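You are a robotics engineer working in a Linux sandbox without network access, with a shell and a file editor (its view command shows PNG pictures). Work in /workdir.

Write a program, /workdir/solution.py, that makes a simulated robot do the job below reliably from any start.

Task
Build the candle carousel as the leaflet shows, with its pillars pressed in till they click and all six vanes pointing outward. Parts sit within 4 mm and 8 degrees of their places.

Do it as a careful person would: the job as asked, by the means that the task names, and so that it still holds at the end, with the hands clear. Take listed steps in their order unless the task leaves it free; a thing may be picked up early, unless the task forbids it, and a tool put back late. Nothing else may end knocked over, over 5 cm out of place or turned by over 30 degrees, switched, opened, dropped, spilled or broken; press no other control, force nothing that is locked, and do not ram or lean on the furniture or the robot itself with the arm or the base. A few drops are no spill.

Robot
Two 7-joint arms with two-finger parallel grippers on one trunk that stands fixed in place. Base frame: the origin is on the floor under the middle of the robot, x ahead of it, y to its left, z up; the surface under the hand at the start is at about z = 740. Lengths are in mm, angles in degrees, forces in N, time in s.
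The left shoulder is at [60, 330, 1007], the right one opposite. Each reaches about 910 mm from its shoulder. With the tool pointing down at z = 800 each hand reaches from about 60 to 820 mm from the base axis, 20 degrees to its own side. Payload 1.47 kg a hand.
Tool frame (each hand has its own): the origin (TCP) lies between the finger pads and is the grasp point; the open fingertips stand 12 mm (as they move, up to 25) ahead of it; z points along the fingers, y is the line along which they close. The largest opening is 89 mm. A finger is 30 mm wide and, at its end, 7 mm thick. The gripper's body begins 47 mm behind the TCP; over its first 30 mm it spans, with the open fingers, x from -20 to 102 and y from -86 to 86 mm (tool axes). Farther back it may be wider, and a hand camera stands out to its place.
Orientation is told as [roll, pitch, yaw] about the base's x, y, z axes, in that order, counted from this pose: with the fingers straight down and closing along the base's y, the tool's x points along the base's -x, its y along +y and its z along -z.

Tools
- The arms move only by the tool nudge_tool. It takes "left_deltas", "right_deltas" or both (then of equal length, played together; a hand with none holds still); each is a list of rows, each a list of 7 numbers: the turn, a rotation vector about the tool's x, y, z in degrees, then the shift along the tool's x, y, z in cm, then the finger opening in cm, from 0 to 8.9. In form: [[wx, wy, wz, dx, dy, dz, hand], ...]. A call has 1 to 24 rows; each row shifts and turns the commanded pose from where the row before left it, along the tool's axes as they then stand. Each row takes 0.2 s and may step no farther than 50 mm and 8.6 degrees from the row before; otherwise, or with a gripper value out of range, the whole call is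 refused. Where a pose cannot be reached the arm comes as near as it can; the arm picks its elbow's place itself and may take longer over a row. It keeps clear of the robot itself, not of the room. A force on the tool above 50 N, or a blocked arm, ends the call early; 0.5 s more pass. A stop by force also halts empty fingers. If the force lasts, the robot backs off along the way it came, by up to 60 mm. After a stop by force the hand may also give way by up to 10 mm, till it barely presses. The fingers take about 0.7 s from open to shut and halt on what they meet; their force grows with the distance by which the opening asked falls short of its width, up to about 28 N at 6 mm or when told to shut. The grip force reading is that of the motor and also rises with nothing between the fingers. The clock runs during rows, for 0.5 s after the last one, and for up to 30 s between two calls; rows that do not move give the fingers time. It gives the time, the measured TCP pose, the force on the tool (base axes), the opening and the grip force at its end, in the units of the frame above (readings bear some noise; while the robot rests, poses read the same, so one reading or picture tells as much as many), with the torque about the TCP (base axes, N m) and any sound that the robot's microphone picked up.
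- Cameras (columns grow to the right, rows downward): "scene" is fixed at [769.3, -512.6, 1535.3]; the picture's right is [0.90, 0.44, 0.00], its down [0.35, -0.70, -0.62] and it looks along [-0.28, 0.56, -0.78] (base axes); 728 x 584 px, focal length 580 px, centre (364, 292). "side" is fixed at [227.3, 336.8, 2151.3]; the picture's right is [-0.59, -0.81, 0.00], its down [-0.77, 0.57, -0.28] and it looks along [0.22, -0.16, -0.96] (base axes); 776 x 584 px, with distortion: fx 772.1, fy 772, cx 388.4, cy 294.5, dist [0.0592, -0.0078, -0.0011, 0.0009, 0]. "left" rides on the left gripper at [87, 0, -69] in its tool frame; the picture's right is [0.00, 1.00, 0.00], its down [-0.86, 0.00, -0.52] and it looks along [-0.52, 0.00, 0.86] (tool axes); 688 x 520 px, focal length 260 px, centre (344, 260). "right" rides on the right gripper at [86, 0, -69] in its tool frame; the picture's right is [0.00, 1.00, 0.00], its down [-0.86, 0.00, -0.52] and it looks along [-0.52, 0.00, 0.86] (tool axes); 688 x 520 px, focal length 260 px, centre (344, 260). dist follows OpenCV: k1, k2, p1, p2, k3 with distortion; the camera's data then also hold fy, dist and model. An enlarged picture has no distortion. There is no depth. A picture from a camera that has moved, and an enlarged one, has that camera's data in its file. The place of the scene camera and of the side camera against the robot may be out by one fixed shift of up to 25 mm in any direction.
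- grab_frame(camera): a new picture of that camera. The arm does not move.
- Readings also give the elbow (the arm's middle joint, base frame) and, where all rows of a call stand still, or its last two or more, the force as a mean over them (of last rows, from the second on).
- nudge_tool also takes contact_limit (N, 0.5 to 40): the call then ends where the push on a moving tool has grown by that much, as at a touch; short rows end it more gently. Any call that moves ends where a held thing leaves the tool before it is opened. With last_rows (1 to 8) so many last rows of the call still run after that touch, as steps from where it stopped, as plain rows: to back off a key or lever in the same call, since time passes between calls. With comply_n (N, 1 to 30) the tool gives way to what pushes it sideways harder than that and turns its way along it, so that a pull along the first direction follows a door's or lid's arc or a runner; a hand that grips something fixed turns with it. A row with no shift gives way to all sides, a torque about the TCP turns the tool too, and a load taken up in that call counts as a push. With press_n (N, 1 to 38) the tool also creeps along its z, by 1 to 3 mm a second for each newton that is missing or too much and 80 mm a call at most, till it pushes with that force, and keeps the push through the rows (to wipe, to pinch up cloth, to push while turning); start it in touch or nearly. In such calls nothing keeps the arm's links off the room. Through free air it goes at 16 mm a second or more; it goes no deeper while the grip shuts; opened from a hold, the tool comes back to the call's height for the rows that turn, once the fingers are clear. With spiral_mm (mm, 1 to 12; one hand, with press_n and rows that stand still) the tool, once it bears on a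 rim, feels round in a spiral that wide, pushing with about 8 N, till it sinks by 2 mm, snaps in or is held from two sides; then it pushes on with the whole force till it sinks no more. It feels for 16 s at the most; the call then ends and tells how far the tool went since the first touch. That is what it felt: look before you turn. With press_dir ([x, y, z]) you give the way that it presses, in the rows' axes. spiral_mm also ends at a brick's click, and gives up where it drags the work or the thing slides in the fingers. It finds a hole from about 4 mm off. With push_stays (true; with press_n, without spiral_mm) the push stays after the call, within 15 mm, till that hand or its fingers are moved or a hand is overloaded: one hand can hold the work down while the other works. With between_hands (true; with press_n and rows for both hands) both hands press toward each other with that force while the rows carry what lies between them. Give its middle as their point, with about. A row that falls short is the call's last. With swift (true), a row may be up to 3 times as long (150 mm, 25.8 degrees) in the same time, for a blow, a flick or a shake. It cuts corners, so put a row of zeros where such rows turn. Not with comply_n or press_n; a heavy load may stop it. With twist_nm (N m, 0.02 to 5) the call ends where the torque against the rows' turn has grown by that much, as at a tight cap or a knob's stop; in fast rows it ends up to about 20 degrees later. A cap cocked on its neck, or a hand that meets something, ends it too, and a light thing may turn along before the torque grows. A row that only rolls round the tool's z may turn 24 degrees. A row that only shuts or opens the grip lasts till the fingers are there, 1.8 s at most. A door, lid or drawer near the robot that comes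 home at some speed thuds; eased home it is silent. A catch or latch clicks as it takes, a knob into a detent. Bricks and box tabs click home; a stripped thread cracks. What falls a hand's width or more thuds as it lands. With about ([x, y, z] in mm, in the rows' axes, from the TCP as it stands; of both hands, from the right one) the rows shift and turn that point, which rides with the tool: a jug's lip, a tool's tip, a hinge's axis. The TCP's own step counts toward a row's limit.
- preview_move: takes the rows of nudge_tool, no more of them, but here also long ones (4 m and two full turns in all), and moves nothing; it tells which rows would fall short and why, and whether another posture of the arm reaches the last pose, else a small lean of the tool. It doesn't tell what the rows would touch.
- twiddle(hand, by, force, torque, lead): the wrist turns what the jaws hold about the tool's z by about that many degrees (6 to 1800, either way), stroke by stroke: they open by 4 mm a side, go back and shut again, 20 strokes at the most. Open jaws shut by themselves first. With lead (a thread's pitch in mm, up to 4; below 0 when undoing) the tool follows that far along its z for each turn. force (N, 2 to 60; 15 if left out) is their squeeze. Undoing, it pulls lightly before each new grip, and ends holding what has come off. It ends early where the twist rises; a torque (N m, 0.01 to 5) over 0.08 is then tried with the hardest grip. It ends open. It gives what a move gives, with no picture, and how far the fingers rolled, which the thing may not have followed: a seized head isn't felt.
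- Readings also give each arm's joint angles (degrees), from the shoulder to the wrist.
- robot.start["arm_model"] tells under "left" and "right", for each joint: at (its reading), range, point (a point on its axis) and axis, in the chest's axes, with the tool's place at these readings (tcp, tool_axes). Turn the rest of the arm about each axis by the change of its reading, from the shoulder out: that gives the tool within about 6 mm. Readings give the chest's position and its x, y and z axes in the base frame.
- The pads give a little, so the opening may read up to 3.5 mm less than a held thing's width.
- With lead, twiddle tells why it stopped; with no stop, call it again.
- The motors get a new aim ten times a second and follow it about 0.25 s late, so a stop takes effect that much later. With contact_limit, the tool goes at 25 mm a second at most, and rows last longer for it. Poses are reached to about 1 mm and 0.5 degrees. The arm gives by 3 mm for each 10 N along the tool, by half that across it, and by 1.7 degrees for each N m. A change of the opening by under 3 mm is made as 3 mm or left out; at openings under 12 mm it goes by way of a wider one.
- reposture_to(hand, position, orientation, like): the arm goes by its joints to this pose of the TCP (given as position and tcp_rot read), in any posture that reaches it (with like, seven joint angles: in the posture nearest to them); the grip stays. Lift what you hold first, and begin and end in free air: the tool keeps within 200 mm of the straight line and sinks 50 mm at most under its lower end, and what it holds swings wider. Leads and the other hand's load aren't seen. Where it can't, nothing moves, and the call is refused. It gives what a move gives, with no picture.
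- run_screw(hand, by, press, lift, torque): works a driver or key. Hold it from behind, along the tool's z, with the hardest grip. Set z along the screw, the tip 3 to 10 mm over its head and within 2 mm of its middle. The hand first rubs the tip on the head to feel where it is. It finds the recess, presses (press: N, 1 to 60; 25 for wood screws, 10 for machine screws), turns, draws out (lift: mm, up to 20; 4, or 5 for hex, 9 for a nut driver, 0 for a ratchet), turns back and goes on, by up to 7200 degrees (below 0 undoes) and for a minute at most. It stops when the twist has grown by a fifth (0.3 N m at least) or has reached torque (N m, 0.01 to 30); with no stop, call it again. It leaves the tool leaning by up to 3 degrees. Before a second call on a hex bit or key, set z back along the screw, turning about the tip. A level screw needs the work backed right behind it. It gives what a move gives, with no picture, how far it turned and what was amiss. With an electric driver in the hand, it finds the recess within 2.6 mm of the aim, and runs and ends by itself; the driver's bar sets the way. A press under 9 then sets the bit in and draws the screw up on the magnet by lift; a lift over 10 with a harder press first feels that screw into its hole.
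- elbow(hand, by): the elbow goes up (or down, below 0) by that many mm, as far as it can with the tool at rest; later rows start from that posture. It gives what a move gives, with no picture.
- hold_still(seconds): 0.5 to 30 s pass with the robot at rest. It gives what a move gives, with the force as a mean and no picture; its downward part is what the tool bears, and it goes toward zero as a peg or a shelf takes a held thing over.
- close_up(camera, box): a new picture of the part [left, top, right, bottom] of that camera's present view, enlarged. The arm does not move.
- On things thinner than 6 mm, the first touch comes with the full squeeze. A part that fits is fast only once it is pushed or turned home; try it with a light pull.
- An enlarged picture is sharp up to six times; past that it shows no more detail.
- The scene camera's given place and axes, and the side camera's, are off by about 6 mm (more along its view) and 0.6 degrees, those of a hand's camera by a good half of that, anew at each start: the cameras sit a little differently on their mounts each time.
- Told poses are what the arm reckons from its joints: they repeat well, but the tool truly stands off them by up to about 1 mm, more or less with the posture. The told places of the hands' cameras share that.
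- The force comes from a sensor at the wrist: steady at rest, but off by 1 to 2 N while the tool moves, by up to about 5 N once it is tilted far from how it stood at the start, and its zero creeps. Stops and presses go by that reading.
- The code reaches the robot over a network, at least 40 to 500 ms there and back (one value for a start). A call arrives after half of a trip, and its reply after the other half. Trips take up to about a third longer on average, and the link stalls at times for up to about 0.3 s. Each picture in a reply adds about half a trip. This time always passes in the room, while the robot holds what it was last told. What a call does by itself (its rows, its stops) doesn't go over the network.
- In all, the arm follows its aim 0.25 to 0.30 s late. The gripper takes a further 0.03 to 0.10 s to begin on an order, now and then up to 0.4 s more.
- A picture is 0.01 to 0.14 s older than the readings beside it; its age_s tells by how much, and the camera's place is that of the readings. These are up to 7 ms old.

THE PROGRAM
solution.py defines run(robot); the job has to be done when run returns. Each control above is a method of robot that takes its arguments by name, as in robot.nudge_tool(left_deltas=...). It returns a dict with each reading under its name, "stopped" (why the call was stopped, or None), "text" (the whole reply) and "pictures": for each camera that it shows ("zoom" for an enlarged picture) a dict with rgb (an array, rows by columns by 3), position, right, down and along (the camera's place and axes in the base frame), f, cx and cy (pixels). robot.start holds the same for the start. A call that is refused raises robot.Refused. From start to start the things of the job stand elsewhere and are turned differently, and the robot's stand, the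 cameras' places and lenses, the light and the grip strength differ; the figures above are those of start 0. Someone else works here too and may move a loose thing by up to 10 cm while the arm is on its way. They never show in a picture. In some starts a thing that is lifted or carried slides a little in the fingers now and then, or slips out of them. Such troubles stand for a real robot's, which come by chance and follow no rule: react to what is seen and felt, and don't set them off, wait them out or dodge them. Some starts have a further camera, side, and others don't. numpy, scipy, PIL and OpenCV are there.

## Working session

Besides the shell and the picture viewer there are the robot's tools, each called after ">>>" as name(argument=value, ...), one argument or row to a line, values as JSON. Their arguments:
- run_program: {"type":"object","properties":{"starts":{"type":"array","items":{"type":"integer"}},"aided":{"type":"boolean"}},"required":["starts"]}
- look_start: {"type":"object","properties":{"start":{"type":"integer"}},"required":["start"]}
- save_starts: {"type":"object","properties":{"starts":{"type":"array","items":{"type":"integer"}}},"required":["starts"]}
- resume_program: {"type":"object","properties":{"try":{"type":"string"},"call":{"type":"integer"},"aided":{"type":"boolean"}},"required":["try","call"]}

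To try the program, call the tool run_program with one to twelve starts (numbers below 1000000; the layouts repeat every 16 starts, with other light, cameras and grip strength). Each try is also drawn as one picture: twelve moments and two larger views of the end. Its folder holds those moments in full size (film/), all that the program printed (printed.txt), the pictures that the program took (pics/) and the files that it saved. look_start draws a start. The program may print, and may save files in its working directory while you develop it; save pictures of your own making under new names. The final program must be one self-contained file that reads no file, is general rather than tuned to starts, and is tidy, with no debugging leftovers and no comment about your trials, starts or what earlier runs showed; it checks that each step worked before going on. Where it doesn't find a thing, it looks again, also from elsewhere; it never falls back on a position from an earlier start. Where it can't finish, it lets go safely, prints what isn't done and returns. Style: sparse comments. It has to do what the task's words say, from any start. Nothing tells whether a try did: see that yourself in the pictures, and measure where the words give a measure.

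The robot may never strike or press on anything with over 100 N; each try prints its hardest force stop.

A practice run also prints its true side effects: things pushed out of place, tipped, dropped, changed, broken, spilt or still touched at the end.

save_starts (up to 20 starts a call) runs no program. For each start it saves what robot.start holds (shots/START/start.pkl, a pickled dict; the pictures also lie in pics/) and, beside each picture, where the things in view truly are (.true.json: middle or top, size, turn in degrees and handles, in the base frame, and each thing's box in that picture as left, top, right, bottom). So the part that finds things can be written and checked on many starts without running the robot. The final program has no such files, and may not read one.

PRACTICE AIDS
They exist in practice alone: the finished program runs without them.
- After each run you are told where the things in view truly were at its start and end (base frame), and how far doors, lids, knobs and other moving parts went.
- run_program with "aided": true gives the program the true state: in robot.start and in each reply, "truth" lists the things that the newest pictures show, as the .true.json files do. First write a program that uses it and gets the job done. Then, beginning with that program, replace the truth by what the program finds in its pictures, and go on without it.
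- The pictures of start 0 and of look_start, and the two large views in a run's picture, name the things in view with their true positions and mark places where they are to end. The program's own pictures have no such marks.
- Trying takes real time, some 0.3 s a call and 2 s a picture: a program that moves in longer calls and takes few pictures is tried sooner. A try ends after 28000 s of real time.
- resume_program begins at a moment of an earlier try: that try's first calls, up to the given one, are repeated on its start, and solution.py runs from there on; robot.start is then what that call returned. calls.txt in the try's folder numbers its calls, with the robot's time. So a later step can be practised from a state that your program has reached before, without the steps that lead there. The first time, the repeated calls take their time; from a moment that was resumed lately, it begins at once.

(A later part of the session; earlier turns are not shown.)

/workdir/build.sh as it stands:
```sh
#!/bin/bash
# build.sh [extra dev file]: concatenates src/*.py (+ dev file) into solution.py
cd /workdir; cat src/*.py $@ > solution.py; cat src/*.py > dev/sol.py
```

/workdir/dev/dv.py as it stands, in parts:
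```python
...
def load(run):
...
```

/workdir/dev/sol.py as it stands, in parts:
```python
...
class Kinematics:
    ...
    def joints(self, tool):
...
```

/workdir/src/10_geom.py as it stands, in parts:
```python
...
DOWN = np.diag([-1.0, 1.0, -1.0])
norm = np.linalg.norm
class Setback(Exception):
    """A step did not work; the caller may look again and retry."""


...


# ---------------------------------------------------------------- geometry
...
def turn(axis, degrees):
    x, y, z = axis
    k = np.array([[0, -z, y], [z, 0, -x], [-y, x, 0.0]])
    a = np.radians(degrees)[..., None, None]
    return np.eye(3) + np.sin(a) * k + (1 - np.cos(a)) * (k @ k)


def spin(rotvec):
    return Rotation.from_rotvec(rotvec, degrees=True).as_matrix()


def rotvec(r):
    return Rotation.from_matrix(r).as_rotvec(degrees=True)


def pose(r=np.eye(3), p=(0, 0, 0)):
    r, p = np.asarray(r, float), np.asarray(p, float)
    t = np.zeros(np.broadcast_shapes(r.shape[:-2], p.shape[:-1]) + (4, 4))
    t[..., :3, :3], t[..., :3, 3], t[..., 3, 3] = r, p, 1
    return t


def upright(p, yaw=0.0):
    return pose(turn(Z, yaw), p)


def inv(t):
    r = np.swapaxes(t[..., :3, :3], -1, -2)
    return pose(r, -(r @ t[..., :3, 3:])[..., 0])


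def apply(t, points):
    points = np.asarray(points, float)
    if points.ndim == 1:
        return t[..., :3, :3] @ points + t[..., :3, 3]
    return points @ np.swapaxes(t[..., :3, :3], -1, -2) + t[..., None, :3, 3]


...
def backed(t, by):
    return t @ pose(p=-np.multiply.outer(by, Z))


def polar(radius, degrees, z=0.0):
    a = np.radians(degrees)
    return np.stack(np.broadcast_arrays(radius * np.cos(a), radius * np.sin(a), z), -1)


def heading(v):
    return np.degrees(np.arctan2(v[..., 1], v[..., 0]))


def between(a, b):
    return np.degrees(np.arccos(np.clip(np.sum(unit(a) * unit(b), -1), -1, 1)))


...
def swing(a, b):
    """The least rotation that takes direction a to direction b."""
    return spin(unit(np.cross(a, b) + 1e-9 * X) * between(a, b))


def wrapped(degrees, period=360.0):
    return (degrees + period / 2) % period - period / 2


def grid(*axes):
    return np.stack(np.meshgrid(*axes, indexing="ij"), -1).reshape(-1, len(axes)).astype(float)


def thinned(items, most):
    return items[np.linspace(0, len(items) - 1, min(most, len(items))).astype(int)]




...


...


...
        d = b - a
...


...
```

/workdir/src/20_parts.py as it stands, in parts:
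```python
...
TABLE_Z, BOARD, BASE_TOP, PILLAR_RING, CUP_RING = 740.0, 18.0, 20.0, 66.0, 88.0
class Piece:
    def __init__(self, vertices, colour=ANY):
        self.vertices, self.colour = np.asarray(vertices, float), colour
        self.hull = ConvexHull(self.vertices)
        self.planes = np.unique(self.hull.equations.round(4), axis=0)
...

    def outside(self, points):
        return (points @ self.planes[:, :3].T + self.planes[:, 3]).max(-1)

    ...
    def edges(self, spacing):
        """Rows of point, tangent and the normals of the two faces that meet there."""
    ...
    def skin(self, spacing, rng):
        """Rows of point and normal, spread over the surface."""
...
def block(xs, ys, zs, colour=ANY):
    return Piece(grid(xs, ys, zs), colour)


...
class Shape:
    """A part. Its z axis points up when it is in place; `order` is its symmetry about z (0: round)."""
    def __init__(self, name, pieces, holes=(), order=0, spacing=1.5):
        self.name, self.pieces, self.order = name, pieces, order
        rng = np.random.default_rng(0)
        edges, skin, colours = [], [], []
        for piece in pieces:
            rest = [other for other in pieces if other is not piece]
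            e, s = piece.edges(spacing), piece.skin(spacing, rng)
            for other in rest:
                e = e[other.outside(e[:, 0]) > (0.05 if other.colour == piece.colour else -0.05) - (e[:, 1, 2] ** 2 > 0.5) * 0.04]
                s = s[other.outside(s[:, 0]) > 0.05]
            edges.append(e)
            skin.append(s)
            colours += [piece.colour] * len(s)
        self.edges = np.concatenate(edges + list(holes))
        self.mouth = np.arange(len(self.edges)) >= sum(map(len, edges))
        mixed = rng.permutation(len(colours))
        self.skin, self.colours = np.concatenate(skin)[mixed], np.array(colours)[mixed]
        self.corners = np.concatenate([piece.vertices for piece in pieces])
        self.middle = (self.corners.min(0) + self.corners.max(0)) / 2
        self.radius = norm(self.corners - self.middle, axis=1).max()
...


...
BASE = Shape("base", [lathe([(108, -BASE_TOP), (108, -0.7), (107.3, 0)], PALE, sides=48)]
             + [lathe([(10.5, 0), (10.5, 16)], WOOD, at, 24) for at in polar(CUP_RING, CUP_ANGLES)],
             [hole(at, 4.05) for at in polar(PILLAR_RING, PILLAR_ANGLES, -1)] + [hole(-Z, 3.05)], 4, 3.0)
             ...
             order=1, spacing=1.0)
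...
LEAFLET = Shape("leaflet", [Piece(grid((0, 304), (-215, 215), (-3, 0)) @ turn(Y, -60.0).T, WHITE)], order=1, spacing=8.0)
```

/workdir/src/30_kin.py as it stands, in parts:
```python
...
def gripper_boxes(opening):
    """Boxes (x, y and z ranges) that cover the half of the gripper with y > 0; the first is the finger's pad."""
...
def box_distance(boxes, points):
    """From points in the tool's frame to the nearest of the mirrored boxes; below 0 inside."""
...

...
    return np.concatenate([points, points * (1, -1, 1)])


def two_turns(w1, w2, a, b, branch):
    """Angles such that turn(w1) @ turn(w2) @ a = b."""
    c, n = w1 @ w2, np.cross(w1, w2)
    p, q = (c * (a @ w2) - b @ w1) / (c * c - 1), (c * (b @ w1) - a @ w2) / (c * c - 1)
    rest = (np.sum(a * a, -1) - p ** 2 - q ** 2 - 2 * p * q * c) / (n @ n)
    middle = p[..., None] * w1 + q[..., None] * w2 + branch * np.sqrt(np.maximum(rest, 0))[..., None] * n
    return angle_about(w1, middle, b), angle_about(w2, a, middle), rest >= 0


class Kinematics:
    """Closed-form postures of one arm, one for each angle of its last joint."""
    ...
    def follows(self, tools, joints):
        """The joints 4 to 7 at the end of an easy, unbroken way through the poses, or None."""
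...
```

View /workdir/v/a.png

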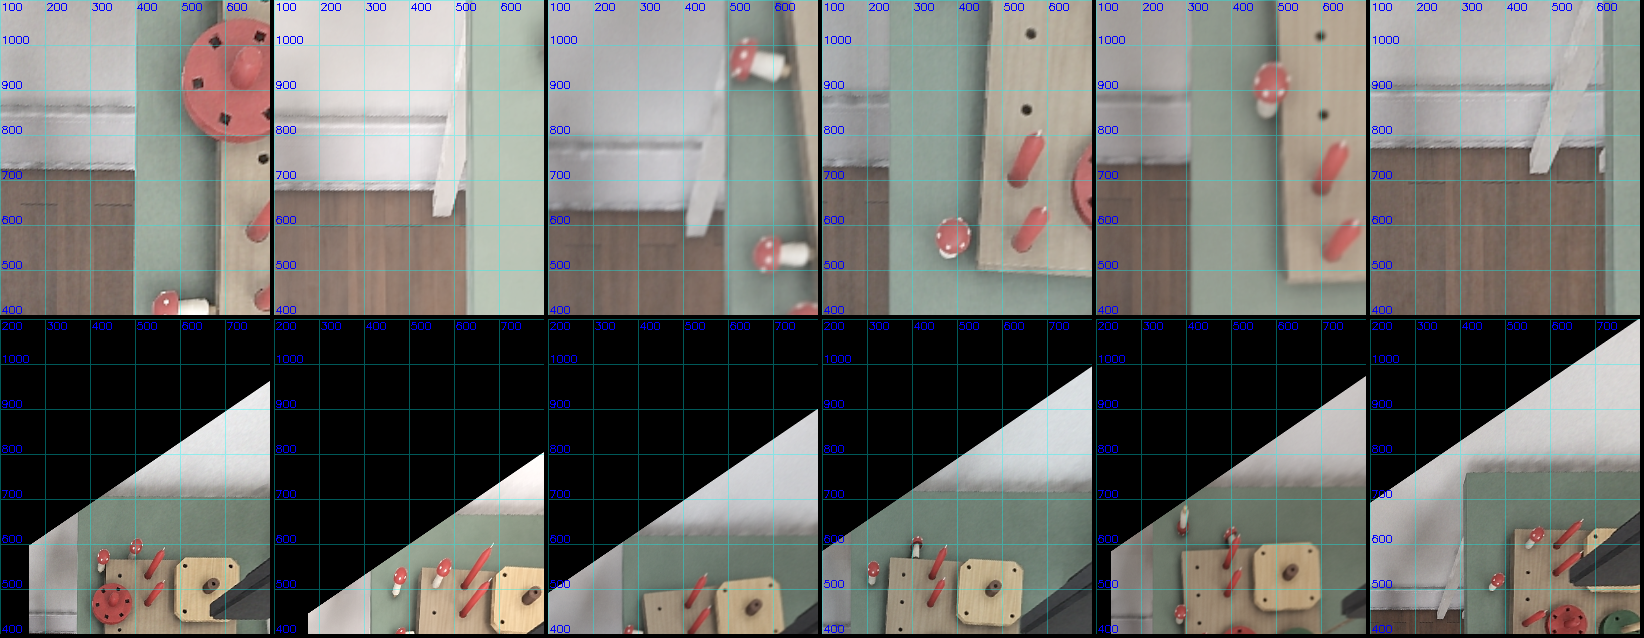

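```bash
cd /workdir
python3 - <<'E'
import re
s=open('src/20_parts.py').read()
s=s.replace('''        self.planes = np.unique(self.hull.equations.round(4), axis=0)
''','''        self.planes = np.unique(self.hull.equations.round(4), axis=0)
        self.low, self.high = self.vertices.min(0), self.vertices.max(0)
''')
s=s.replace('''        points = np.concatenate([self.corners, self.edges[~self.mouth, 0], self.skin[:, 0]])
        self.cloud, self.sparse = (points[np.unique(points // cell, axis=0, return_index=True)[1]] for cell in (2.5, 7))
''','''        points = np.concatenate([self.corners, self.edges[~self.mouth, 0]])
        self.cloud = points[np.unique(points // 1.5, axis=0, return_index=True)[1]]
        _, first, self.cell = np.unique(self.cloud // 7, axis=0, return_index=True, return_inverse=True)
        self.sparse = self.cloud[first]
''')
open('src/20_parts.py','w').write(s)
s=open('src/30_kin.py').read()
a=s.index('def gripper_points'); b=s.index('def two_turns')
s=s[:a]+'''def gripper_points(opening, dense=False):
    """The corners of the boxes, or points all over them."""
    counts = [(9, 3, 11)] + [(5, 3, 9)] * 2 + [(4, 4, 4)] * 9 if dense else [(2, 2, 2)] * 12
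    points = np.concatenate([grid(*(np.linspace(*span, k) for span, k in zip(box, n))) for box, n in zip(gripper_boxes(opening), counts)])
    return np.concatenate([points, points * (1, -1, 1)])


'''+s[b:]
open('src/30_kin.py','w').write(s)
s=open('src/10_geom.py').read()
s+='''

def coordinates(t):
    """A tool pose as position, lean from straight down (two numbers) and turn about its own axis."""
    lean = swing(-Z, t[:3, 2])
    return np.r_[t[:3, 3], rotvec(lean)[:2], heading((lean.T @ t[:3, :3] @ DOWN)[:, 0])]


def tool_pose(c):
    c = np.asarray(c, float)
    return pose(spin(c[..., 3:] * (1, 1, 0)) @ turn(Z, c[..., 5]) @ DOWN, c[..., :3])


def through(points, step, degrees=8.0):
    """Tool poses in even steps along straight lines through the given coordinates."""
    way = [points[0][None]]
    for a, b in zip(points, points[1:]):
        d = b - a
        n = int(np.ceil(max(norm(d[:3]) / step, (norm(d[3:5]) + abs(d[5])) / degrees)))
        way.append(np.linspace(a, b, n + 1)[1:])
    return tool_pose(np.concatenate(way))


def apart(a, b):
    """The distance and the angle between two poses."""
    cosine = (np.sum(a[..., :3, :3] * b[..., :3, :3], (-1, -2)) - 1) / 2
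    return norm(a[..., :3, 3] - b[..., :3, 3], axis=-1), np.degrees(np.arccos(cosine.clip(-1, 1)))
'''
open('src/10_geom.py','w').write(s)
E
cat > src/40_world.py <<'E'


# ---------------------------------------------------------------- what stands where

class Thing:
    def __init__(self, shape, at):
        self.shape, self.pose = shape, at
        self.seat, self.hand = None, None

    @property
    def middle(self):
        return apply(self.pose, self.shape.middle)


class World:
    """The table, the wall along its left edge and the things that have been found."""
    FAR = 25.0

    def __init__(self):
        self.things, self.table = [], TABLE_Z
        self.low, self.high = np.array([200.0, -750.0]), np.array([1200.0, 600.0])

    def all(self, *shapes):
        return [t for t in self.things if t.shape in shapes]

    def standing(self, *without):
        return [t for t in self.things if not t.hand and t not in without]

    def support(self, points):
        """The height of the table, board or base under each point."""
        z = np.full(points.shape[:-1], self.table)
        for slab in self.all(BASE, *BOARDS):
            top = slab.shape.pieces[0]
            level = apply(inv(slab.pose), points.reshape(-1, 3)) * (1, 1, 0) + (0, 0, top.high[2] - 2)
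            z[(top.outside(level) < 0).reshape(z.shape)] = slab.pose[2, 3] + top.high[2]
        return z

    def distance(self, points, things, far=FAR):
        """From each point to the nearest surface, never overrated."""
        flat = points.reshape(-1, 3)
        best = np.minimum(np.minimum(flat[:, 2] - self.table, self.high[1] + 10 - flat[:, 1]), far)
        for thing in things:
            near = np.flatnonzero(np.sum((flat - thing.middle) ** 2, 1) < (thing.shape.radius + far) ** 2)
            local = apply(inv(thing.pose), flat[near])
            for piece in thing.shape.pieces if len(near) else ():
                rough = norm(np.maximum(np.maximum(piece.low - local, local - piece.high), 0), axis=1)
                close = rough < best[near]
                exact = piece.outside(local[close])
                best[near[close]] = np.minimum(best[near[close]], np.where(exact > 0, np.maximum(exact, rough[close]), exact))
        return best.reshape(points.shape[:-1])

    def gaps(self, tools, opening, things, far=FAR):
        """The least gap between the gripper and anything else, for each tool pose."""
        boxes, back = gripper_boxes(opening), inv(tools)
        gap = self.distance(apply(tools, gripper_points(opening)), things, far).min(1)
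        for thing in things:
            shape, local = thing.shape, back @ thing.pose
            near = np.flatnonzero(box_distance(boxes, apply(local, shape.middle)) - shape.radius < gap)
            if len(near):
                rough = box_distance(boxes, apply(local[near], shape.sparse))
                gap[near] = np.minimum(gap[near], rough.min(1))
                i, j = np.nonzero((rough < np.minimum(gap[near], 8)[:, None] + 8)[:, shape.cell])
                points = np.einsum("nij,nj->ni", local[near[i], :3, :3], shape.cloud[j]) + local[near[i], :3, 3]
                np.minimum.at(gap, near[i], box_distance(boxes, points))
        return gap

    def arm_gaps(self, kin, tools, things):
        """The same for the wrist and the forearm, taken as a row of balls."""
        _, _, elbow, wrist = kin.best(tools)
        balls = [backed(tools, d)[:, :3, 3] for d in (215, 275)] + [wrist + (elbow - wrist) * s for s in (0, 0.25, 0.5)]
        return (self.distance(np.stack(balls, 1), things, 90) - (48, 52, 65, 60, 60)).min(1)
E
cat > src/50_arm.py <<'E'


# ---------------------------------------------------------------- moving an arm

class Arm:
    def __init__(self, robot, side, world):
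        self.robot, self.side, self.world = robot, side, world
        self.kin = Kinematics(robot.start["arm_model"][side], robot.start["chest position"], robot.start["chest axes"])
        self.lens, self.tint = np.eye(4), None
        self.held, self.grasp, self.hold = None, None, None
        self.read(robot.start)
        self.opening = min(self.width, 88.0)
        self.home = tool_pose([340, 340 if side == "left" else -340, 1090, 0, -8, -50 if side == "right" else 50])

    def read(self, reply):
        self.tool = pose(Rotation.from_euler("xyz", reply[self.side + "_tcp_rot"], degrees=True).as_matrix() @ DOWN,
                         reply[self.side + "_position"])
        self.width, self.joints = reply[self.side + "_grip_width"], np.array(reply[self.side + "_joint angles"])
        self.elbow, self.force = np.array(reply[self.side + "_elbow"]), np.array(reply[self.side + "_force"])
        if self.held:
            self.held.pose = self.tool @ self.hold
        return reply

    def rows(self, way):
        steps = inv(way[:-1]) @ way[1:]
        return np.c_[rotvec(steps[:, :3, :3]), steps[:, :3, 3] / 10, np.full(len(steps), self.opening / 10)].tolist()

    def nudge(self, rows, **options):
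        for i in range(0, len(rows), 24):
            reply = self.read(self.robot.nudge_tool(**{self.side + "_deltas": rows[i:i + 24]}, **options))
            self.check_grip(reply)
            if reply["stopped"]:
                break
        return reply

    def check_grip(self, reply):
        if self.held and self.opening == 0 and ("left the tool" in (reply["stopped"] or "") or self.width < 0.4 * self.grasp.width):
            lost, self.held.hand, self.held = self.held, None, None
            raise Dropped(lost)

    def fingers(self, opening):
        self.opening = float(np.clip(opening, 0, 88))
        return self.nudge(self.rows(np.array([self.tool] * 2)))

    def glide(self, *goals, step=30.0, **options):
        """Straight lines from where the tool is; the reply says whether a touch ended them."""
        points = [coordinates(self.tool)]
        for goal in goals:
            points.append(coordinates(goal))
            points[-1][5] = points[-2][5] + wrapped(points[-1][5] - points[-2][5])
        way = through(points, step, min(8.0, 2 * step))
        return self.nudge(self.rows(way if len(way) > 1 else way[[0, 0]]), **options)

    def margins(self, way):
        world, things = self.world, self.world.standing()
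        gap = np.minimum(world.gaps(way, self.opening or self.width, things), world.arm_gaps(self.kin, way, things))
        if self.held:
            gap = np.minimum(gap, world.distance(apply(way @ self.hold, self.held.shape.sparse), things).min(1))
        return gap

    def ways(self, start, goal):
        """Candidate ways as lists of coordinates, the short and low ones first."""
        a, options = coordinates(start), []
        for extra in (0, 360, -360):
            b = coordinates(goal)
            b[5] = a[5] + wrapped(b[5] - a[5]) + extra
            if abs(b[5] - a[5]) < 350:
                options.append((abs(b[5] - a[5]), [a, b]))
                for lift, s in grid((0, 30, 65, 105, 150, 200), (0, 0.3)):
                    via = np.array([a + (b - a) * s, b + (a - b) * s])
                    via[:, 2] = max(a[2], b[2]) + lift
                    options.append((abs(b[5] - a[5]) + 1 + 0.5 * lift - s, [a, *via, b]))
        return [points for _, points in sorted(options, key=lambda o: o[0])]

    def free(self, points, margin):
        """Whether the way keeps the margin, which it may give up near its two ends."""
        way = through(points, 14.0, 5.0)
        gap = self.margins(way)
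        gone = np.r_[0, np.cumsum(np.add(*apart(way[:-1], way[1:])))]
        return np.all(gap >= np.minimum(margin, np.minimum(gap[0] + 0.1 * gone, gap[-1] + 0.1 * (gone[-1] - gone)) - 1.5))

    def route(self, goal):
        for margin in (20, 10):
            for points in self.ways(self.tool, goal):
                way = through(points, 36.0 if self.held else 46.0)
                if len(way) < 2:
                    return way[[0, 0]]
                if self.kin.follows(way, self.joints) is not None and self.free(points, margin):
                    reply = self.robot.preview_move(**{self.side + "_deltas": self.rows(thinned(way, 25))})
                    if not any("fall short" in key for key in reply):
                        return way
        return None

    def raise_elbow(self):
        strain, _, elbow, _ = self.kin.best(self.tool[None])
        if np.isfinite(strain[0]) and self.elbow[2] < elbow[0, 2] - 25:
            self.check_grip(self.read(self.robot.elbow(hand=self.side, by=float(elbow[0, 2] - self.elbow[2]))))

    def travel(self, goal, detour=True):
        self.raise_elbow()
        way = self.route(goal)
        if way is None and detour:
            self.travel(tool_pose(np.r_[(self.home[:2, 3] + self.tool[:2, 3]) / 2, 1050, 0, 0, coordinates(self.tool)[5]]), False)
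            way = self.route(goal)
        if way is None:
            raise Setback("no free way for the %s hand" % self.side)
        stopped = self.nudge(self.rows(way))["stopped"]
        if stopped:
            raise Setback("the %s hand was stopped: %s" % (self.side, stopped))
        if max(apart(self.tool, goal)) > 4:
            raise Setback("the %s hand fell short" % self.side)
E
python3 - <<'E'
s=open('/workdir/src/10_geom.py').read()
s=s.replace('''retry."""

''','''retry."""


class Dropped(Setback):
    def __init__(self, part):
        super().__init__("the %s slipped out of the fingers" % part.shape.name)
        self.part = part

''',1)
open('/workdir/src/10_geom.py','w').write(s)
s=open('/workdir/src/20_parts.py').read()
s=s.replace('''TRAY = Shape("board", [block((-140, 140), (-140, 140), (0, BOARD), WOOD)], order=4, spacing=6.0)''','''BOARDS = [Shape("board", [block((-x, x), (-y, y), (0, BOARD), WOOD)], order=2, spacing=4.0) for x, y in ((137.5, 137.5), (142.5, 145))]''')
open('/workdir/src/20_parts.py','w').write(s)
E
./build.sh; cd dev; python3 - <<'E'
import pickle
L=pickle.load(open('/workdir/runs/007_start1/log.pkl','rb'))
for n,kw,r in L:
    if n in('preview_move',): print(n,{k:v for k,v in r.items() if k!='truth'}); break
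for n,kw,r in L:
    if n=='close_up': print(kw,{k:v for k,v in r.items() if k!='truth'}); break
for n,kw,r in L:
    if n=='nudge_tool': print({k:v for k,v in r.items() if k not in('truth',)}); break
import time;t=time.time()
import sol;print(time.time()-t)
for s in (sol.BASE,sol.TURNTABLE,sol.TOADSTOOL,sol.PILLAR,sol.PLATE,sol.CANDLE,sol.HUB,sol.VANE,sol.BOARDS[0],sol.LEAFLET): print(s.name,len(s.edges),len(s.cloud),len(s.sparse),len(s.skin))
E
```

```text
{'camera': 'left', 'box': [264, 140, 424, 320]} {'stopped': None, 'text': '2.89 times; it has an f, cx and cy of its own', '2.89 times; it has an f, cx and cy of its own': '', 'pictures': {'zoom': {'position': array([423.9, 114.4, 989.6]), 'right': array([-0.e+00,  1.e+00,  7.e-04]), 'down': array([ 8.550e-01, -3.000e-04,  5.187e-01]), 'along': array([ 5.187e-01,  6.000e-04, -8.550e-01]), 'f': 750.3, 'cx': 344.0, 'cy': 346.7, 'age_s': 0.043}}}
{'stopped': None, 'text': "clock: 3.4\nleft_position: [469.1, 255.2, 1039.9]\nleft_tcp_rot: [0.0, -0.1, 0.1]\nleft_force: [-0.2, -0.2, -0.2]\nleft_wrist_torque: [0.02, -0.03, 0.0]\nleft_grip_width: 88.7\nleft_grip_force: 0.0\nleft_joint angles: [85.9, -31.4, -60.4, 116.6, -27.4, 81.2, -145.9]\nleft_elbow: [96.1, 464.0, 1271.0]\nright_position: [329.7, -400.1, 1050.1]\nright_tcp_rot: [-0.1, -0.2, -49.8]\nright_force: [-0.2, 0.0, 0.0]\nright_wrist_torque: [-0.01, -0.03, -0.01]\nright_grip_width: 88.7\nright_grip_force: 0.0\nright_joint angles: [17.4, -44.0, -21.8, 137.0, -15.2, 85.0, -127.5]\nright_elbow: [-95.0, -399.2, 1252.0]\nleft joints allow a turn about the tool's z of: [60.0, -340.0]\nchest position: [-0.1, -0.1, 1007.1]\nchest axes: [[1.0, 0.0, 0.0], [0.0, 1.0, 0.0001], [0.0, -0.0001, 1.0]]", 'clock': 3.4, 'left_position': [469.1, 255.2, 1039.9], 'left_tcp_rot': [0.0, -0.1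, 0.1], 'left_force': [-0.2, -0.2, -0.2], 'left_wrist_torque': [0.02, -0.03, 0.0], 'left_grip_width': 88.7, 'left_grip_force': 0.0, 'left_joint angles': [85.9, -31.4, -60.4, 116.6, -27.4, 81.2, -145.9], 'left_elbow': [96.1, 464.0, 1271.0], 'right_position': [329.7, -400.1, 1050.1], 'right_tcp_rot': [-0.1, -0.2, -49.8], 'right_force': [-0.2, 0.0, 0.0], 'right_wrist_torque': [-0.01, -0.03, -0.01], 'right_grip_width': 88.7, 'right_grip_force': 0.0, 'right_joint angles': [17.4, -44.0, -21.8, 137.0, -15.2, 85.0, -127.5], 'right_elbow': [-95.0, -399.2, 1252.0], "left joints allow a turn about the tool's z of": [60.0, -340.0], 'chest position': [-0.1, -0.1, 1007.1], 'chest axes': [[1.0, 0.0, 0.0], [0.0, 1.0, 0.0001], [0.0, -0.0001, 1.0]], 'pictures': {}}
0.6557450294494629
base 1962 1994 548 10093
turntable 3350 2596 217 8221
toadstool 2000 1046 72 2832
pillar 3072 2256 140 2418
top plate 946 788 188 9090
candle 1840 1424 48 1482
hub 1568 1198 141 6465
vane 617 408 58 5238
board 572 580 316 10698
leaflet 372 380 320 4161
```

```bash
cd /workdir; cat > src/60_picture.py <<'E'


# ---------------------------------------------------------------- pictures

class Picture:
    def __init__(self, shot, arm):
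        self.arm, self.tool, self.width = arm, arm.tool, arm.width
        self.rgb, self.f, self.centre = np.asarray(shot["rgb"]), shot["f"], np.array([shot["cx"], shot["cy"]]) - 0.5
        self.told = pose(spin(rotvec(np.array([shot["right"], shot["down"], shot["along"]]).T)), shot["position"])
        self.size = np.array(self.rgb.shape[1::-1])

    @property
    def camera(self):
        return self.told @ self.arm.lens

    def project(self, points, camera=None):
        camera = self.camera if camera is None else camera
        local = (points - camera[:3, 3]) @ camera[:3, :3]
        return local[..., :2] * (self.f / np.maximum(local[..., 2:], 1.0)) + self.centre


class Camera:
    """Takes pictures with one hand's camera and finds places to look from."""
    AIM = np.array([-0.34, 0, 0.94])
    ATTITUDES = tool_pose([[0, 0, 0, *polar(lean, a)[:2], yaw] for lean in (0, 15, 30, 45)
                           for a in range(0, 360, 45 if lean else 360) for yaw in range(0, 360, 20)])[:, :3, :3]

    def __init__(self, arm):
        self.arm, self.wide = arm, None

    def whole(self):
        self.wide = Picture(self.arm.robot.grab_frame(camera=self.arm.side)["pictures"][self.arm.side], self.arm)
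        self.mount = inv(self.arm.tool) @ self.wide.told
        return self.wide

    def snap(self, points, border=10.0):
        """An enlarged picture that takes in the points and a border round them."""
        arm, size = self.arm, self.wide.size
        around = (np.reshape(points, (-1, 1, 3)) + border * np.r_[np.eye(3), -np.eye(3)]).reshape(-1, 3)
        seen = self.wide.project(around, arm.tool @ self.mount @ arm.lens).clip(0, size)
        half = size / 2 * np.clip((np.ptp(seen, axis=0) / size).max(), 1 / 6, 1)
        centre = np.clip((seen.min(0) + seen.max(0)) / 2, half, size - half)
        box = np.r_[centre - half, centre + half].round().astype(int).tolist()
        return Picture(arm.robot.close_up(camera=arm.side, box=box)["pictures"]["zoom"], arm)

    def go_to_view(self, point, distance, before=(), varied=False):
        """Moves to where the point is in view, from another side than in the pictures before."""
        arm, r = self.arm, self.ATTITUDES
        sight = r @ self.AIM
        tools = pose(r, point - distance * sight - r @ self.mount[:3, 3])
        cost = arm.kin.best(tools)[0] + (np.maximum(between(sight, -Z) - 28, 0) / 10) ** 2 + apart(tools, arm.tool)[1] / 60
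        for picture in before:
            cost += 8 * np.exp(-(between(sight, point - picture.told[:3, 3]) / 24) ** 2)
            if varied:
                cost += 6 * np.exp(-(apart(tools, picture.tool)[1] / 65) ** 2) + 5 * np.exp(-(between(r[:, :, 2], picture.tool[:3, 2]) / 28) ** 2)
        order = np.argsort(cost)[:min(80, np.isfinite(cost).sum())]
        for tool in tools[order][arm.margins(tools[order]) > 20][:4] if len(order) else ():
            try:
                return arm.travel(tool, detour=False)
            except Dropped:
                raise
            except Setback:
                continue
        raise Setback("no place to look from")
E
cat > dev/rec.py <<'E'

import pickle, time
SHOTS = []
_init = Picture.__init__
def _rec(self, shot, arm):
    _init(self, shot, arm)
    self.n = len(SHOTS)
    SHOTS.append(dict(shot={k: v for k, v in shot.items() if k != "rgb"}, side=arm.side, tool=arm.tool, width=arm.width, tag=TAG[0]))
Picture.__init__ = _rec
TAG = [""]
E
cat > dev/e6.py <<'E'

def run(robot):
    try: main(robot)
    finally: pickle.dump(dict(shots=SHOTS,truth=TRUTH,start={k:v for k,v in robot.start.items() if k!='pictures'}),open('rec.pkl','wb'))
TRUTH=[]
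def main(robot):
    T=robot.start['truth']; TRUTH.append(T)
    w=World()
    b=[t for t in T if 'base' in t['name']][0]; B=np.r_[b['centre'][:2],760.]
    w.high[1]=B[1]+600
    w.things.append(Thing(BASE,upright(B,b['yaw'])))
    vs=np.array([t['centre'] for t in T if 'vane' in t['name'] and t['tilt']==3])
    cs=np.array([t['centre'] for t in T if 'candle' in t['name']]); pl=np.array([t['centre'] for t in T if 'plate' in t['name']][0])
    RC=np.r_[vs.mean(0)[0]+25,vs.mean(0)[1]+10,760]; LC=np.r_[pl[0]-85,pl[1]-55,760]
    tall=Shape('t',[block((-150,150),(-150,150),(-20,140))],spacing=10)
    w.things+=[Thing(tall,upright(RC)),Thing(tall,upright(LC)),Thing(LEAFLET,upright([LC[0]+190,LC[1]-100,740]))]
    arms=[Arm(robot,s,w) for s in('left','right')]; cams=[Camera(a) for a in arms]
    for a,c,s in zip(arms,cams,(1,-1)):
        a.opening=88
        a.travel(tool_pose([400,200*s,1080,0,-10,10*s])); TAG[0]='wide'; c.whole()
    arms[1].travel(arms[1].home)
    for a,c,C in zip(arms,cams,(LC,RC)):
        t=time.time();seen=[]
        for d in (230,320,230,320,230):
            try: c.go_to_view(B,d,seen,True)
            except Setback as e: print(a.side,e); continue
            TAG[0]='cal'; seen.append(c.snap(apply(w.things[0].pose,BASE.sparse),15))
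        print(a.side,[coordinates(p.tool)[3:].round().astype(int).tolist() for p in seen])
        seen=[]
        for k in range(3):
            try: c.go_to_view(C,430,seen)
            except Setback as e: print(a.side,e); continue
            TAG[0]='survey'; seen.append(c.snap(C+polar(235,np.arange(0,360,30.)),10))
        print([coordinates(p.tool)[3:].round().astype(int).tolist() for p in seen],'cpu %.0f'%time.process_time())
        a.travel(a.home)
    print('clock',robot.hold_still(seconds=0.5)['clock'])
E
sed -i 's/self.home = tool_pose(.*/self.home = tool_pose([330, 350, 1080, 0, -8, 40] if side == "left" else [330, -350, 1080, 0, -8, -40])/' src/50_arm.py
./build.sh dev/rec.py dev/e6.py
```

```text
(no output)
```

>>> run_program(
  starts=[0,15],
  aided=true,
)

```text
start 0: the program ran to its end; ended at 106 s after 69 calls; force stops 0; side effects: none; picture: runs/009_start0/film.png
truly, at the start (base frame, mm): carousel base middle [589.0, 113.0, 758.0], turned -99.0 degrees; green turntable middle [744.0, 315.0, 816.0], turned -178.0 degrees; red toadstool middle [421.0, 543.0, 763.0], turned 126.0 degrees; red toadstool middle [487.0, 565.0, 763.0], turned -70.0 degrees; red toadstool middle [406.0, 297.0, 750.0], turned 54.0 degrees; carousel top plate middle [635.0, 482.0, 777.0], turned -90.0 degrees; red fan hub middle [442.0, 455.0, 774.0], turned 128.0 degrees; fan vane middle [468.0, -103.0, 763.0], turned -87.0 degrees; fan vane middle [447.0, -232.0, 755.0], turned -51.0 degrees; fan vane middle [538.0, -100.0, 763.0], turned -87.0 degrees; fan vane middle [544.0, -214.0, 763.0], turned -87.0 degrees; fan vane middle [608.0, -96.0, 763.0], turned -87.0 degrees; fan vane middle [615.0, -285.0, 755.0], turned 61.0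 degrees; thin red candle middle [520.0, 520.0, 779.0], turned -90.0 degrees; thin red candle middle [520.0, 462.0, 779.0], turned -90.0 degrees; thin red candle middle [456.0, 352.0, 779.0], turned -90.0 degrees
truly, at the end (base frame, mm): carousel base middle [589.0, 113.0, 758.0], turned -99.0 degrees; green turntable middle [744.0, 315.0, 816.0], turned -178.0 degrees; red toadstool middle [421.0, 543.0, 763.0], turned 126.0 degrees; red toadstool middle [487.0, 565.0, 763.0], turned -70.0 degrees; red toadstool middle [406.0, 297.0, 750.0], turned 54.0 degrees; carousel top plate middle [635.0, 482.0, 777.0], turned -90.0 degrees; red fan hub middle [442.0, 455.0, 774.0], turned 128.0 degrees; fan vane middle [468.0, -103.0, 763.0], turned -87.0 degrees; fan vane middle [447.0, -232.0, 755.0], turned -51.0 degrees; fan vane middle [538.0, -100.0, 763.0], turned -87.0 degrees; fan vane middle [544.0, -214.0, 763.0], turned -87.0 degrees; fan vane middle [608.0, -96.0, 763.0], turned -87.0 degrees; fan vane middle [615.0, -285.0, 755.0], turned 61.0 degrees; thin red candle middle [520.0, 520.0, 779.0], turned -90.0 degrees; thin red candle middle [520.0, 462.0, 779.0], turned -90.0 degrees; thin red candle middle [456.0, 352.0, 779.0], turned -90.0 degrees
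left [[0, 0, 20], [-30, 0, 160], [0, -30, -100], [21, -21, 140], [-21, 21, 100]]
[[-15, 0, 100], [0, -30, 100], [-15, 0, -40]] cpu 1
right [[0, -16, -40], [30, 1, -140], [0, -45, 120], [15, 0, 80], [-21, -21, -140]]
[[-11, -11, -140], [32, -32, -160], [30, 0, -160]] cpu 2
clock 106.1

start 15: the program crashed; ended at 18 s after 18 calls; force stops 0; side effects: none; picture: runs/009_start15/film.png
truly, at the start (base frame, mm): carousel base middle [646.0, 200.0, 758.0], turned -86.0 degrees; green turntable middle [737.0, 398.0, 823.0], turned -91.0 degrees; red toadstool middle [547.0, 585.0, 772.0], turned -91.0 degrees; red toadstool middle [472.0, 500.0, 763.0], turned 138.0 degrees; red toadstool middle [471.0, 376.0, 763.0], turned 124.0 degrees; carousel top plate middle [721.0, 542.0, 777.0], turned -91.0 degrees; red fan hub middle [620.0, 411.0, 774.0], turned -91.0 degrees; fan vane middle [534.0, -27.0, 763.0], turned -99.0 degrees; fan vane middle [515.0, -140.0, 763.0], turned -99.0 degrees; fan vane middle [603.0, -38.0, 763.0], turned -99.0 degrees; fan vane middle [584.0, -152.0, 763.0], turned -99.0 degrees; fan vane middle [672.0, -50.0, 763.0], turned -99.0 degrees; fan vane middle [653.0, -163.0, 763.0], turned -99.0 degrees; thin red candle middle [607.0, 583.0, 779.0], turned -91.0 degrees; thin red candle middle [605.0, 525.0, 779.0], turned -91.0 degrees; thin red candle middle [538.0, 417.0, 779.0], turned -91.0 degrees
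truly, at the end (base frame, mm): carousel base middle [646.0, 200.0, 758.0], turned -86.0 degrees; green turntable middle [737.0, 398.0, 823.0], turned -91.0 degrees; red toadstool middle [547.0, 585.0, 772.0], turned -91.0 degrees; red toadstool middle [472.0, 500.0, 763.0], turned 138.0 degrees; red toadstool middle [471.0, 376.0, 763.0], turned 124.0 degrees; carousel top plate middle [721.0, 542.0, 777.0], turned -91.0 degrees; red fan hub middle [620.0, 411.0, 774.0], turned -91.0 degrees; fan vane middle [534.0, -27.0, 763.0], turned -99.0 degrees; fan vane middle [515.0, -140.0, 763.0], turned -99.0 degrees; fan vane middle [603.0, -38.0, 763.0], turned -99.0 degrees; fan vane middle [584.0, -152.0, 763.0], turned -99.0 degrees; fan vane middle [672.0, -50.0, 763.0], turned -99.0 degrees; fan vane middle [653.0, -163.0, 763.0], turned -99.0 degrees; thin red candle middle [607.0, 583.0, 779.0], turned -91.0 degrees; thin red candle middle [605.0, 525.0, 779.0], turned -91.0 degrees; thin red candle middle [538.0, 417.0, 779.0], turned -91.0 degrees
left no place to look from
left no place to look from
left [[0, 0, 20], [-30, 0, 160], [0, -45, -120]]
left no place to look from
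left no place to look from
left no place to look from
[] cpu 5
Traceback (most recent call last):
  File "solution.py", line 633, in run
    try: main(robot)
         ~~~~^^^^^^^
  File "solution.py", line 665, in main
    a.travel(a.home)
    ~~~~~~~~^^^^^^^^
  File "solution.py", line 548, in travel
    self.travel(tool_pose(np.r_[(self.home[:2, 3] + self.tool[:2, 3]) / 2, 1050, 0, 0, coordinates(self.tool)[5]]), False)
    ~~~~~~~~~~~^^^^^^^^^^^^^^^^^^^^^^^^^^^^^^^^^^^^^^^^^^^^^^^^^^^^^^^^^^^^^^^^^^^^^^^^^^^^^^^^^^^^^^^^^^^^^^^^^^^^^^^^^^^
  File "solution.py", line 551, in travel
    raise Setback("no free way for the %s hand" % self.side)
<run_path>.Setback: no free way for the left hand
```

```bash
ls /workdir/runs
```

```text
002_start5
003_start5
004_start5
005_start2
006_start1
007_start1
008_start2
009_start0
009_start15
```

```bash
cd /workdir/runs; ls -l --time-style=full-iso 009_start0/pics | sed -n '2,7p;$p'; ls -l --time-style=full-iso 009_start15/pics | sed -n '2,7p;$p'; ls -l --time-style=full-iso 009_start15 009_start0| grep -v total; cut -c1-260 009_start15/calls.txt | tail -12
```

```text
-rw-r--r-- 1 agent agent    194 1970-01-01 00:00:00.000000000 +0000 000_left.json
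-rw-r--r-- 1 agent agent 591580 1970-01-01 00:00:00.000000000 +0000 000_left.png
-rw-r--r-- 1 agent agent    193 1970-01-01 00:00:00.000000000 +0000 000_right.json
-rw-r--r-- 1 agent agent 441277 1970-01-01 00:00:00.000000000 +0000 000_right.png
-rw-r--r-- 1 agent agent    196 1970-01-01 00:00:00.000000000 +0000 000_scene.json
-rw-r--r-- 1 agent agent 675787 1970-01-01 00:00:00.000000000 +0000 000_scene.png
-rw-r--r-- 1 agent agent 426713 1970-01-01 00:00:00.000000000 +0000 080_zoom.png
-rw-r--r-- 1 agent agent    194 1970-01-01 00:00:00.000000000 +0000 000_left.json
-rw-r--r-- 1 agent agent 563730 1970-01-01 00:00:00.000000000 +0000 000_left.png
-rw-r--r-- 1 agent agent    192 1970-01-01 00:00:00.000000000 +0000 000_right.json
-rw-r--r-- 1 agent agent 439657 1970-01-01 00:00:00.000000000 +0000 000_right.png
-rw-r--r-- 1 agent agent    196 1970-01-01 00:00:00.000000000 +0000 000_scene.json
-rw-r--r-- 1 agent agent 666702 1970-01-01 00:00:00.000000000 +0000 000_scene.png
-rw-r--r-- 1 agent agent 535505 1970-01-01 00:00:00.000000000 +0000 019_zoom.png
009_start0:
-rw-r--r-- 1 agent agent    1411 1970-01-01 00:00:00.000000000 +0000 calls.txt
drwxr-xr-x 2 agent agent    4096 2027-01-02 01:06:03.514732022 +0000 film
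-rw-r--r-- 1 agent agent 1379245 1970-01-01 00:00:00.000000000 +0000 film.png
drwxr-xr-x 2 agent agent    4096 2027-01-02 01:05:53.810870276 +0000 pics
-rw-r--r-- 1 agent agent     285 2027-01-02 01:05:57.811462638 +0000 printed.txt
-rw-r--r-- 1 agent agent   14882 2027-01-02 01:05:57.814036550 +0000 rec.pkl
-rw-r--r-- 1 agent agent   31990 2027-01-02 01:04:41.940015570 +0000 solution.py

009_start15:
-rw-r--r-- 1 agent agent     358 1970-01-01 00:00:00.000000000 +0000 calls.txt
drwxr-xr-x 2 agent agent    4096 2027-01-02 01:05:07.206729647 +0000 film
-rw-r--r-- 1 agent agent 1079925 1970-01-01 00:00:00.000000000 +0000 film.png
drwxr-xr-x 2 agent agent    4096 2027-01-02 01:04:57.412205147 +0000 pics
-rw-r--r-- 1 agent agent    1049 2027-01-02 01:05:02.774587322 +0000 printed.txt
-rw-r--r-- 1 agent agent    8126 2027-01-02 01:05:02.774587322 +0000 rec.pkl
-rw-r--r-- 1 agent agent   31990 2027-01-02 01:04:42.210037093 +0000 solution.py
7 2.9 s preview_move
8 4.3 s nudge_tool
9 4.4 s preview_move
10 6.4 s nudge_tool
11 6.4 s close_up
12 6.6 s preview_move
13 11.6 s nudge_tool
14 11.7 s close_up
15 11.8 s preview_move
16 16.5 s nudge_tool
17 16.6 s close_up
18 18.2 s elbow
```

View /workdir/runs/009_start15/film.png

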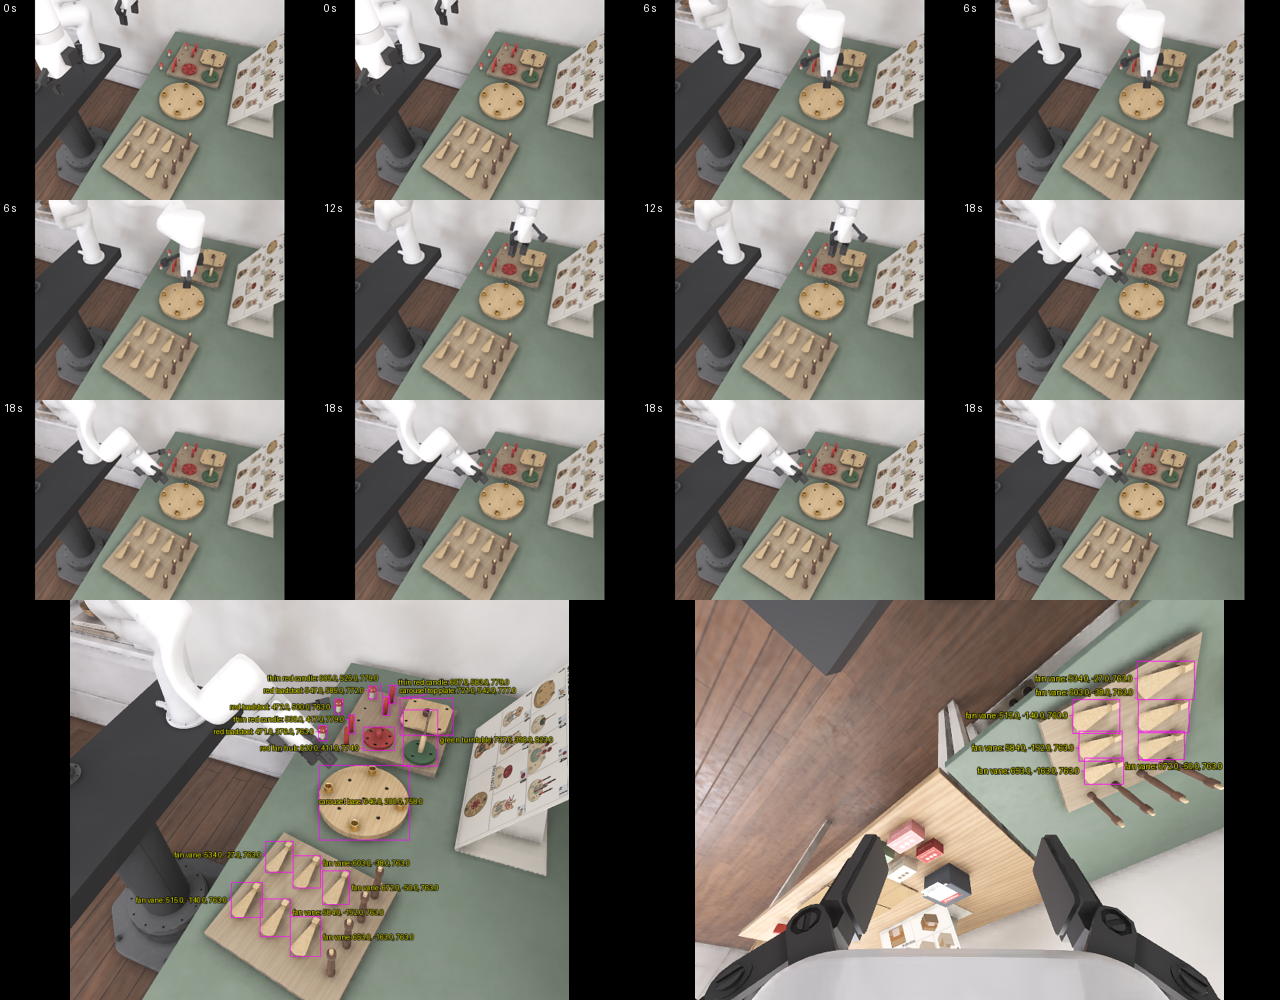

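```bash
cd /workdir; cat >> dev/rec.py <<'E'

class Log:
    def __init__(s, robot):
        s.r, s.start, s.Refused, s.log = robot, robot.start, robot.Refused, []
    def __getattr__(s, n):
        f = getattr(s.r, n)
        def g(**kw):
            r = f(**kw)
            s.log.append((n, kw, {k: v for k, v in r.items() if k not in ("pictures", "truth") and (k != "text" or n == "preview_move")}, TAG[0]))
            if "truth" in r and r.get("pictures"): TRUTH.append(r["truth"])
            return r
        return g
TRUTH = []
EXTRA = {}
def recorded(main, robot):
    log = Log(robot)
    try: main(log)
    finally: pickle.dump(dict(shots=SHOTS, truth=TRUTH, log=log.log, extra=EXTRA, start={k: v for k, v in robot.start.items() if k != "pictures"}), open("rec.pkl", "wb"))
E
python3 - <<'E'
s=open('/workdir/dev/e6.py').read()
a=s.index('def run'); b=s.index('def main')
s=s[:a]+'def run(robot): recorded(main,robot)\n'+s[b:]
s=s.replace("; TRUTH.append(T)","")
open('/workdir/dev/e6.py','w').write(s)
E
./build.sh dev/rec.py dev/e6.py
```

```text
(no output)
```

>>> run_program(
  starts=[15],
  aided=true,
)

```text
start 15: the program crashed; ended at 19 s after 18 calls; force stops 0; side effects: none; picture: runs/010_start15/film.png
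truly, at the start (base frame, mm): carousel base middle [646.0, 200.0, 758.0], turned -86.0 degrees; green turntable middle [737.0, 398.0, 823.0], turned -91.0 degrees; red toadstool middle [547.0, 585.0, 772.0], turned -91.0 degrees; red toadstool middle [472.0, 500.0, 763.0], turned 138.0 degrees; red toadstool middle [471.0, 376.0, 763.0], turned 124.0 degrees; carousel top plate middle [721.0, 542.0, 777.0], turned -91.0 degrees; red fan hub middle [620.0, 411.0, 774.0], turned -91.0 degrees; fan vane middle [534.0, -27.0, 763.0], turned -99.0 degrees; fan vane middle [515.0, -140.0, 763.0], turned -99.0 degrees; fan vane middle [603.0, -38.0, 763.0], turned -99.0 degrees; fan vane middle [584.0, -152.0, 763.0], turned -99.0 degrees; fan vane middle [672.0, -50.0, 763.0], turned -99.0 degrees; fan vane middle [653.0, -163.0, 763.0], turned -99.0 degrees; thin red candle middle [607.0, 583.0, 779.0], turned -91.0 degrees; thin red candle middle [605.0, 525.0, 779.0], turned -91.0 degrees; thin red candle middle [538.0, 417.0, 779.0], turned -91.0 degrees
truly, at the end (base frame, mm): carousel base middle [646.0, 200.0, 758.0], turned -86.0 degrees; green turntable middle [737.0, 398.0, 823.0], turned -91.0 degrees; red toadstool middle [547.0, 585.0, 772.0], turned -91.0 degrees; red toadstool middle [472.0, 500.0, 763.0], turned 138.0 degrees; red toadstool middle [471.0, 376.0, 763.0], turned 124.0 degrees; carousel top plate middle [721.0, 542.0, 777.0], turned -91.0 degrees; red fan hub middle [620.0, 411.0, 774.0], turned -91.0 degrees; fan vane middle [534.0, -27.0, 763.0], turned -99.0 degrees; fan vane middle [515.0, -140.0, 763.0], turned -99.0 degrees; fan vane middle [603.0, -38.0, 763.0], turned -99.0 degrees; fan vane middle [584.0, -152.0, 763.0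], turned -99.0 degrees; fan vane middle [672.0, -50.0, 763.0], turned -99.0 degrees; fan vane middle [653.0, -163.0, 763.0], turned -99.0 degrees; thin red candle middle [607.0, 583.0, 779.0], turned -91.0 degrees; thin red candle middle [605.0, 525.0, 779.0], turned -91.0 degrees; thin red candle middle [538.0, 417.0, 779.0], turned -91.0 degrees
left no place to look from
left no place to look from
left [[0, 0, 20], [-30, 0, 160], [0, -45, -120]]
left no place to look from
left no place to look from
left no place to look from
[] cpu 5
Traceback (most recent call last):
  File "solution.py", line 650, in run
    def run(robot): recorded(main,robot)
                    ~~~~~~~~^^^^^^^^^^^^
  File "solution.py", line 647, in recorded
    try: main(log)
         ~~~~^^^^^
  File "solution.py", line 680, in main
    a.travel(a.home)
    ~~~~~~~~^^^^^^^^
  File "solution.py", line 548, in travel
    self.travel(tool_pose(np.r_[(self.home[:2, 3] + self.tool[:2, 3]) / 2, 1050, 0, 0, coordinates(self.tool)[5]]), False)
    ~~~~~~~~~~~^^^^^^^^^^^^^^^^^^^^^^^^^^^^^^^^^^^^^^^^^^^^^^^^^^^^^^^^^^^^^^^^^^^^^^^^^^^^^^^^^^^^^^^^^^^^^^^^^^^^^^^^^^^
  File "solution.py", line 551, in travel
    raise Setback("no free way for the %s hand" % self.side)
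<run_path>.Setback: no free way for the left hand
```

```bash
cd /workdir/dev; cat > q.py <<'E'
import pickle,glob,sys
from sol import *
np.set_printoptions(suppress=True,precision=1,linewidth=170)
R=pickle.load(open(glob.glob(f'/workdir/runs/{int(sys.argv[1]):03d}_start{sys.argv[2]}')[0]+'/rec.pkl','rb'))
class Rb: start=R['start']
arms={s:Arm(Rb,s,None) for s in('left','right')}
for n,kw,r,tag in R['log']:
    if n=='preview_move':
        if len(r['text'])>120: print('   ',r['text'][:300])
        continue
    if 'clock' not in r: continue
    s=kw.get('hand') or ('left' if 'left_deltas' in kw else 'right'); a=arms[s]; a.read(r)
    st,q,e,w=a.kin.best(a.tool[None])
    print(n[:5],s[0],coordinates(a.tool).round(),a.joints.round(),a.elbow.round(),'| nat',st.round(1),q[0].round(),e[0].round())
print(a.kin.low,a.kin.high)
E
python3 q.py 10 15
```

```text
nudge l [ 400.  200. 1080.    0.  -10.   10.] [  52.  -32.  -21.  128.  -17.   75. -134.] [   3.  433. 1280.] | nat [0.] [ 129.   -6.   72. -144.] [ -28.  380. 1287.]
nudge r [ 399. -200. 1080.    0.  -10.  -10.] [  53.  -33.  -22.  128.  -18.   75. -134.] [   4. -436. 1279.] | nat [0.] [ 129.   -6.   72. -144.] [ -28. -381. 1287.]
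nudge r [ 329. -350. 1080.   -0.   -8.  -40.] [  35.  -55.  -23.  138.  -21.   86. -120.] [-102. -466. 1216.] | nat [0.] [ 139.    0.   81. -144.] [-124. -317. 1241.]
nudge l [655. 202. 906.   0.   0.  20.] [  37.   34.  -32.   86.   19.   66. -159.] [ 237.  234. 1226.] | nat [0.] [  86.   -6.   64. -144.] [ 251.  307. 1234.]
nudge l [667. 310. 962. -30.   0. 160.] [ 22.  39. -47.  78.  55.  90. -49.] [ 270.  286. 1213.] | nat [0.] [ 79.  35.  79. -40.] [ 254.  347. 1232.]
nudge l [ 539.  193.  858.    0.  -45. -120.] [104.  42. -74. 136. 127.  10. -17.] [  61.  118. 1216.] | nat [0.] [148.  49. -31.  40.] [ 159.  266. 1280.]
elbow l [ 540.  194.  859.   -0.  -45. -120.] [ 90.  26. -66. 128. 162.  -1. -68.] [ 108.  181. 1260.] | nat [0.] [148.  48. -30.  40.] [ 157.  266. 1281.]
[-175. -116. -175.   -3. -175.  -95. -175.] [175. 118. 175. 181. 175. 178. 175.]
```

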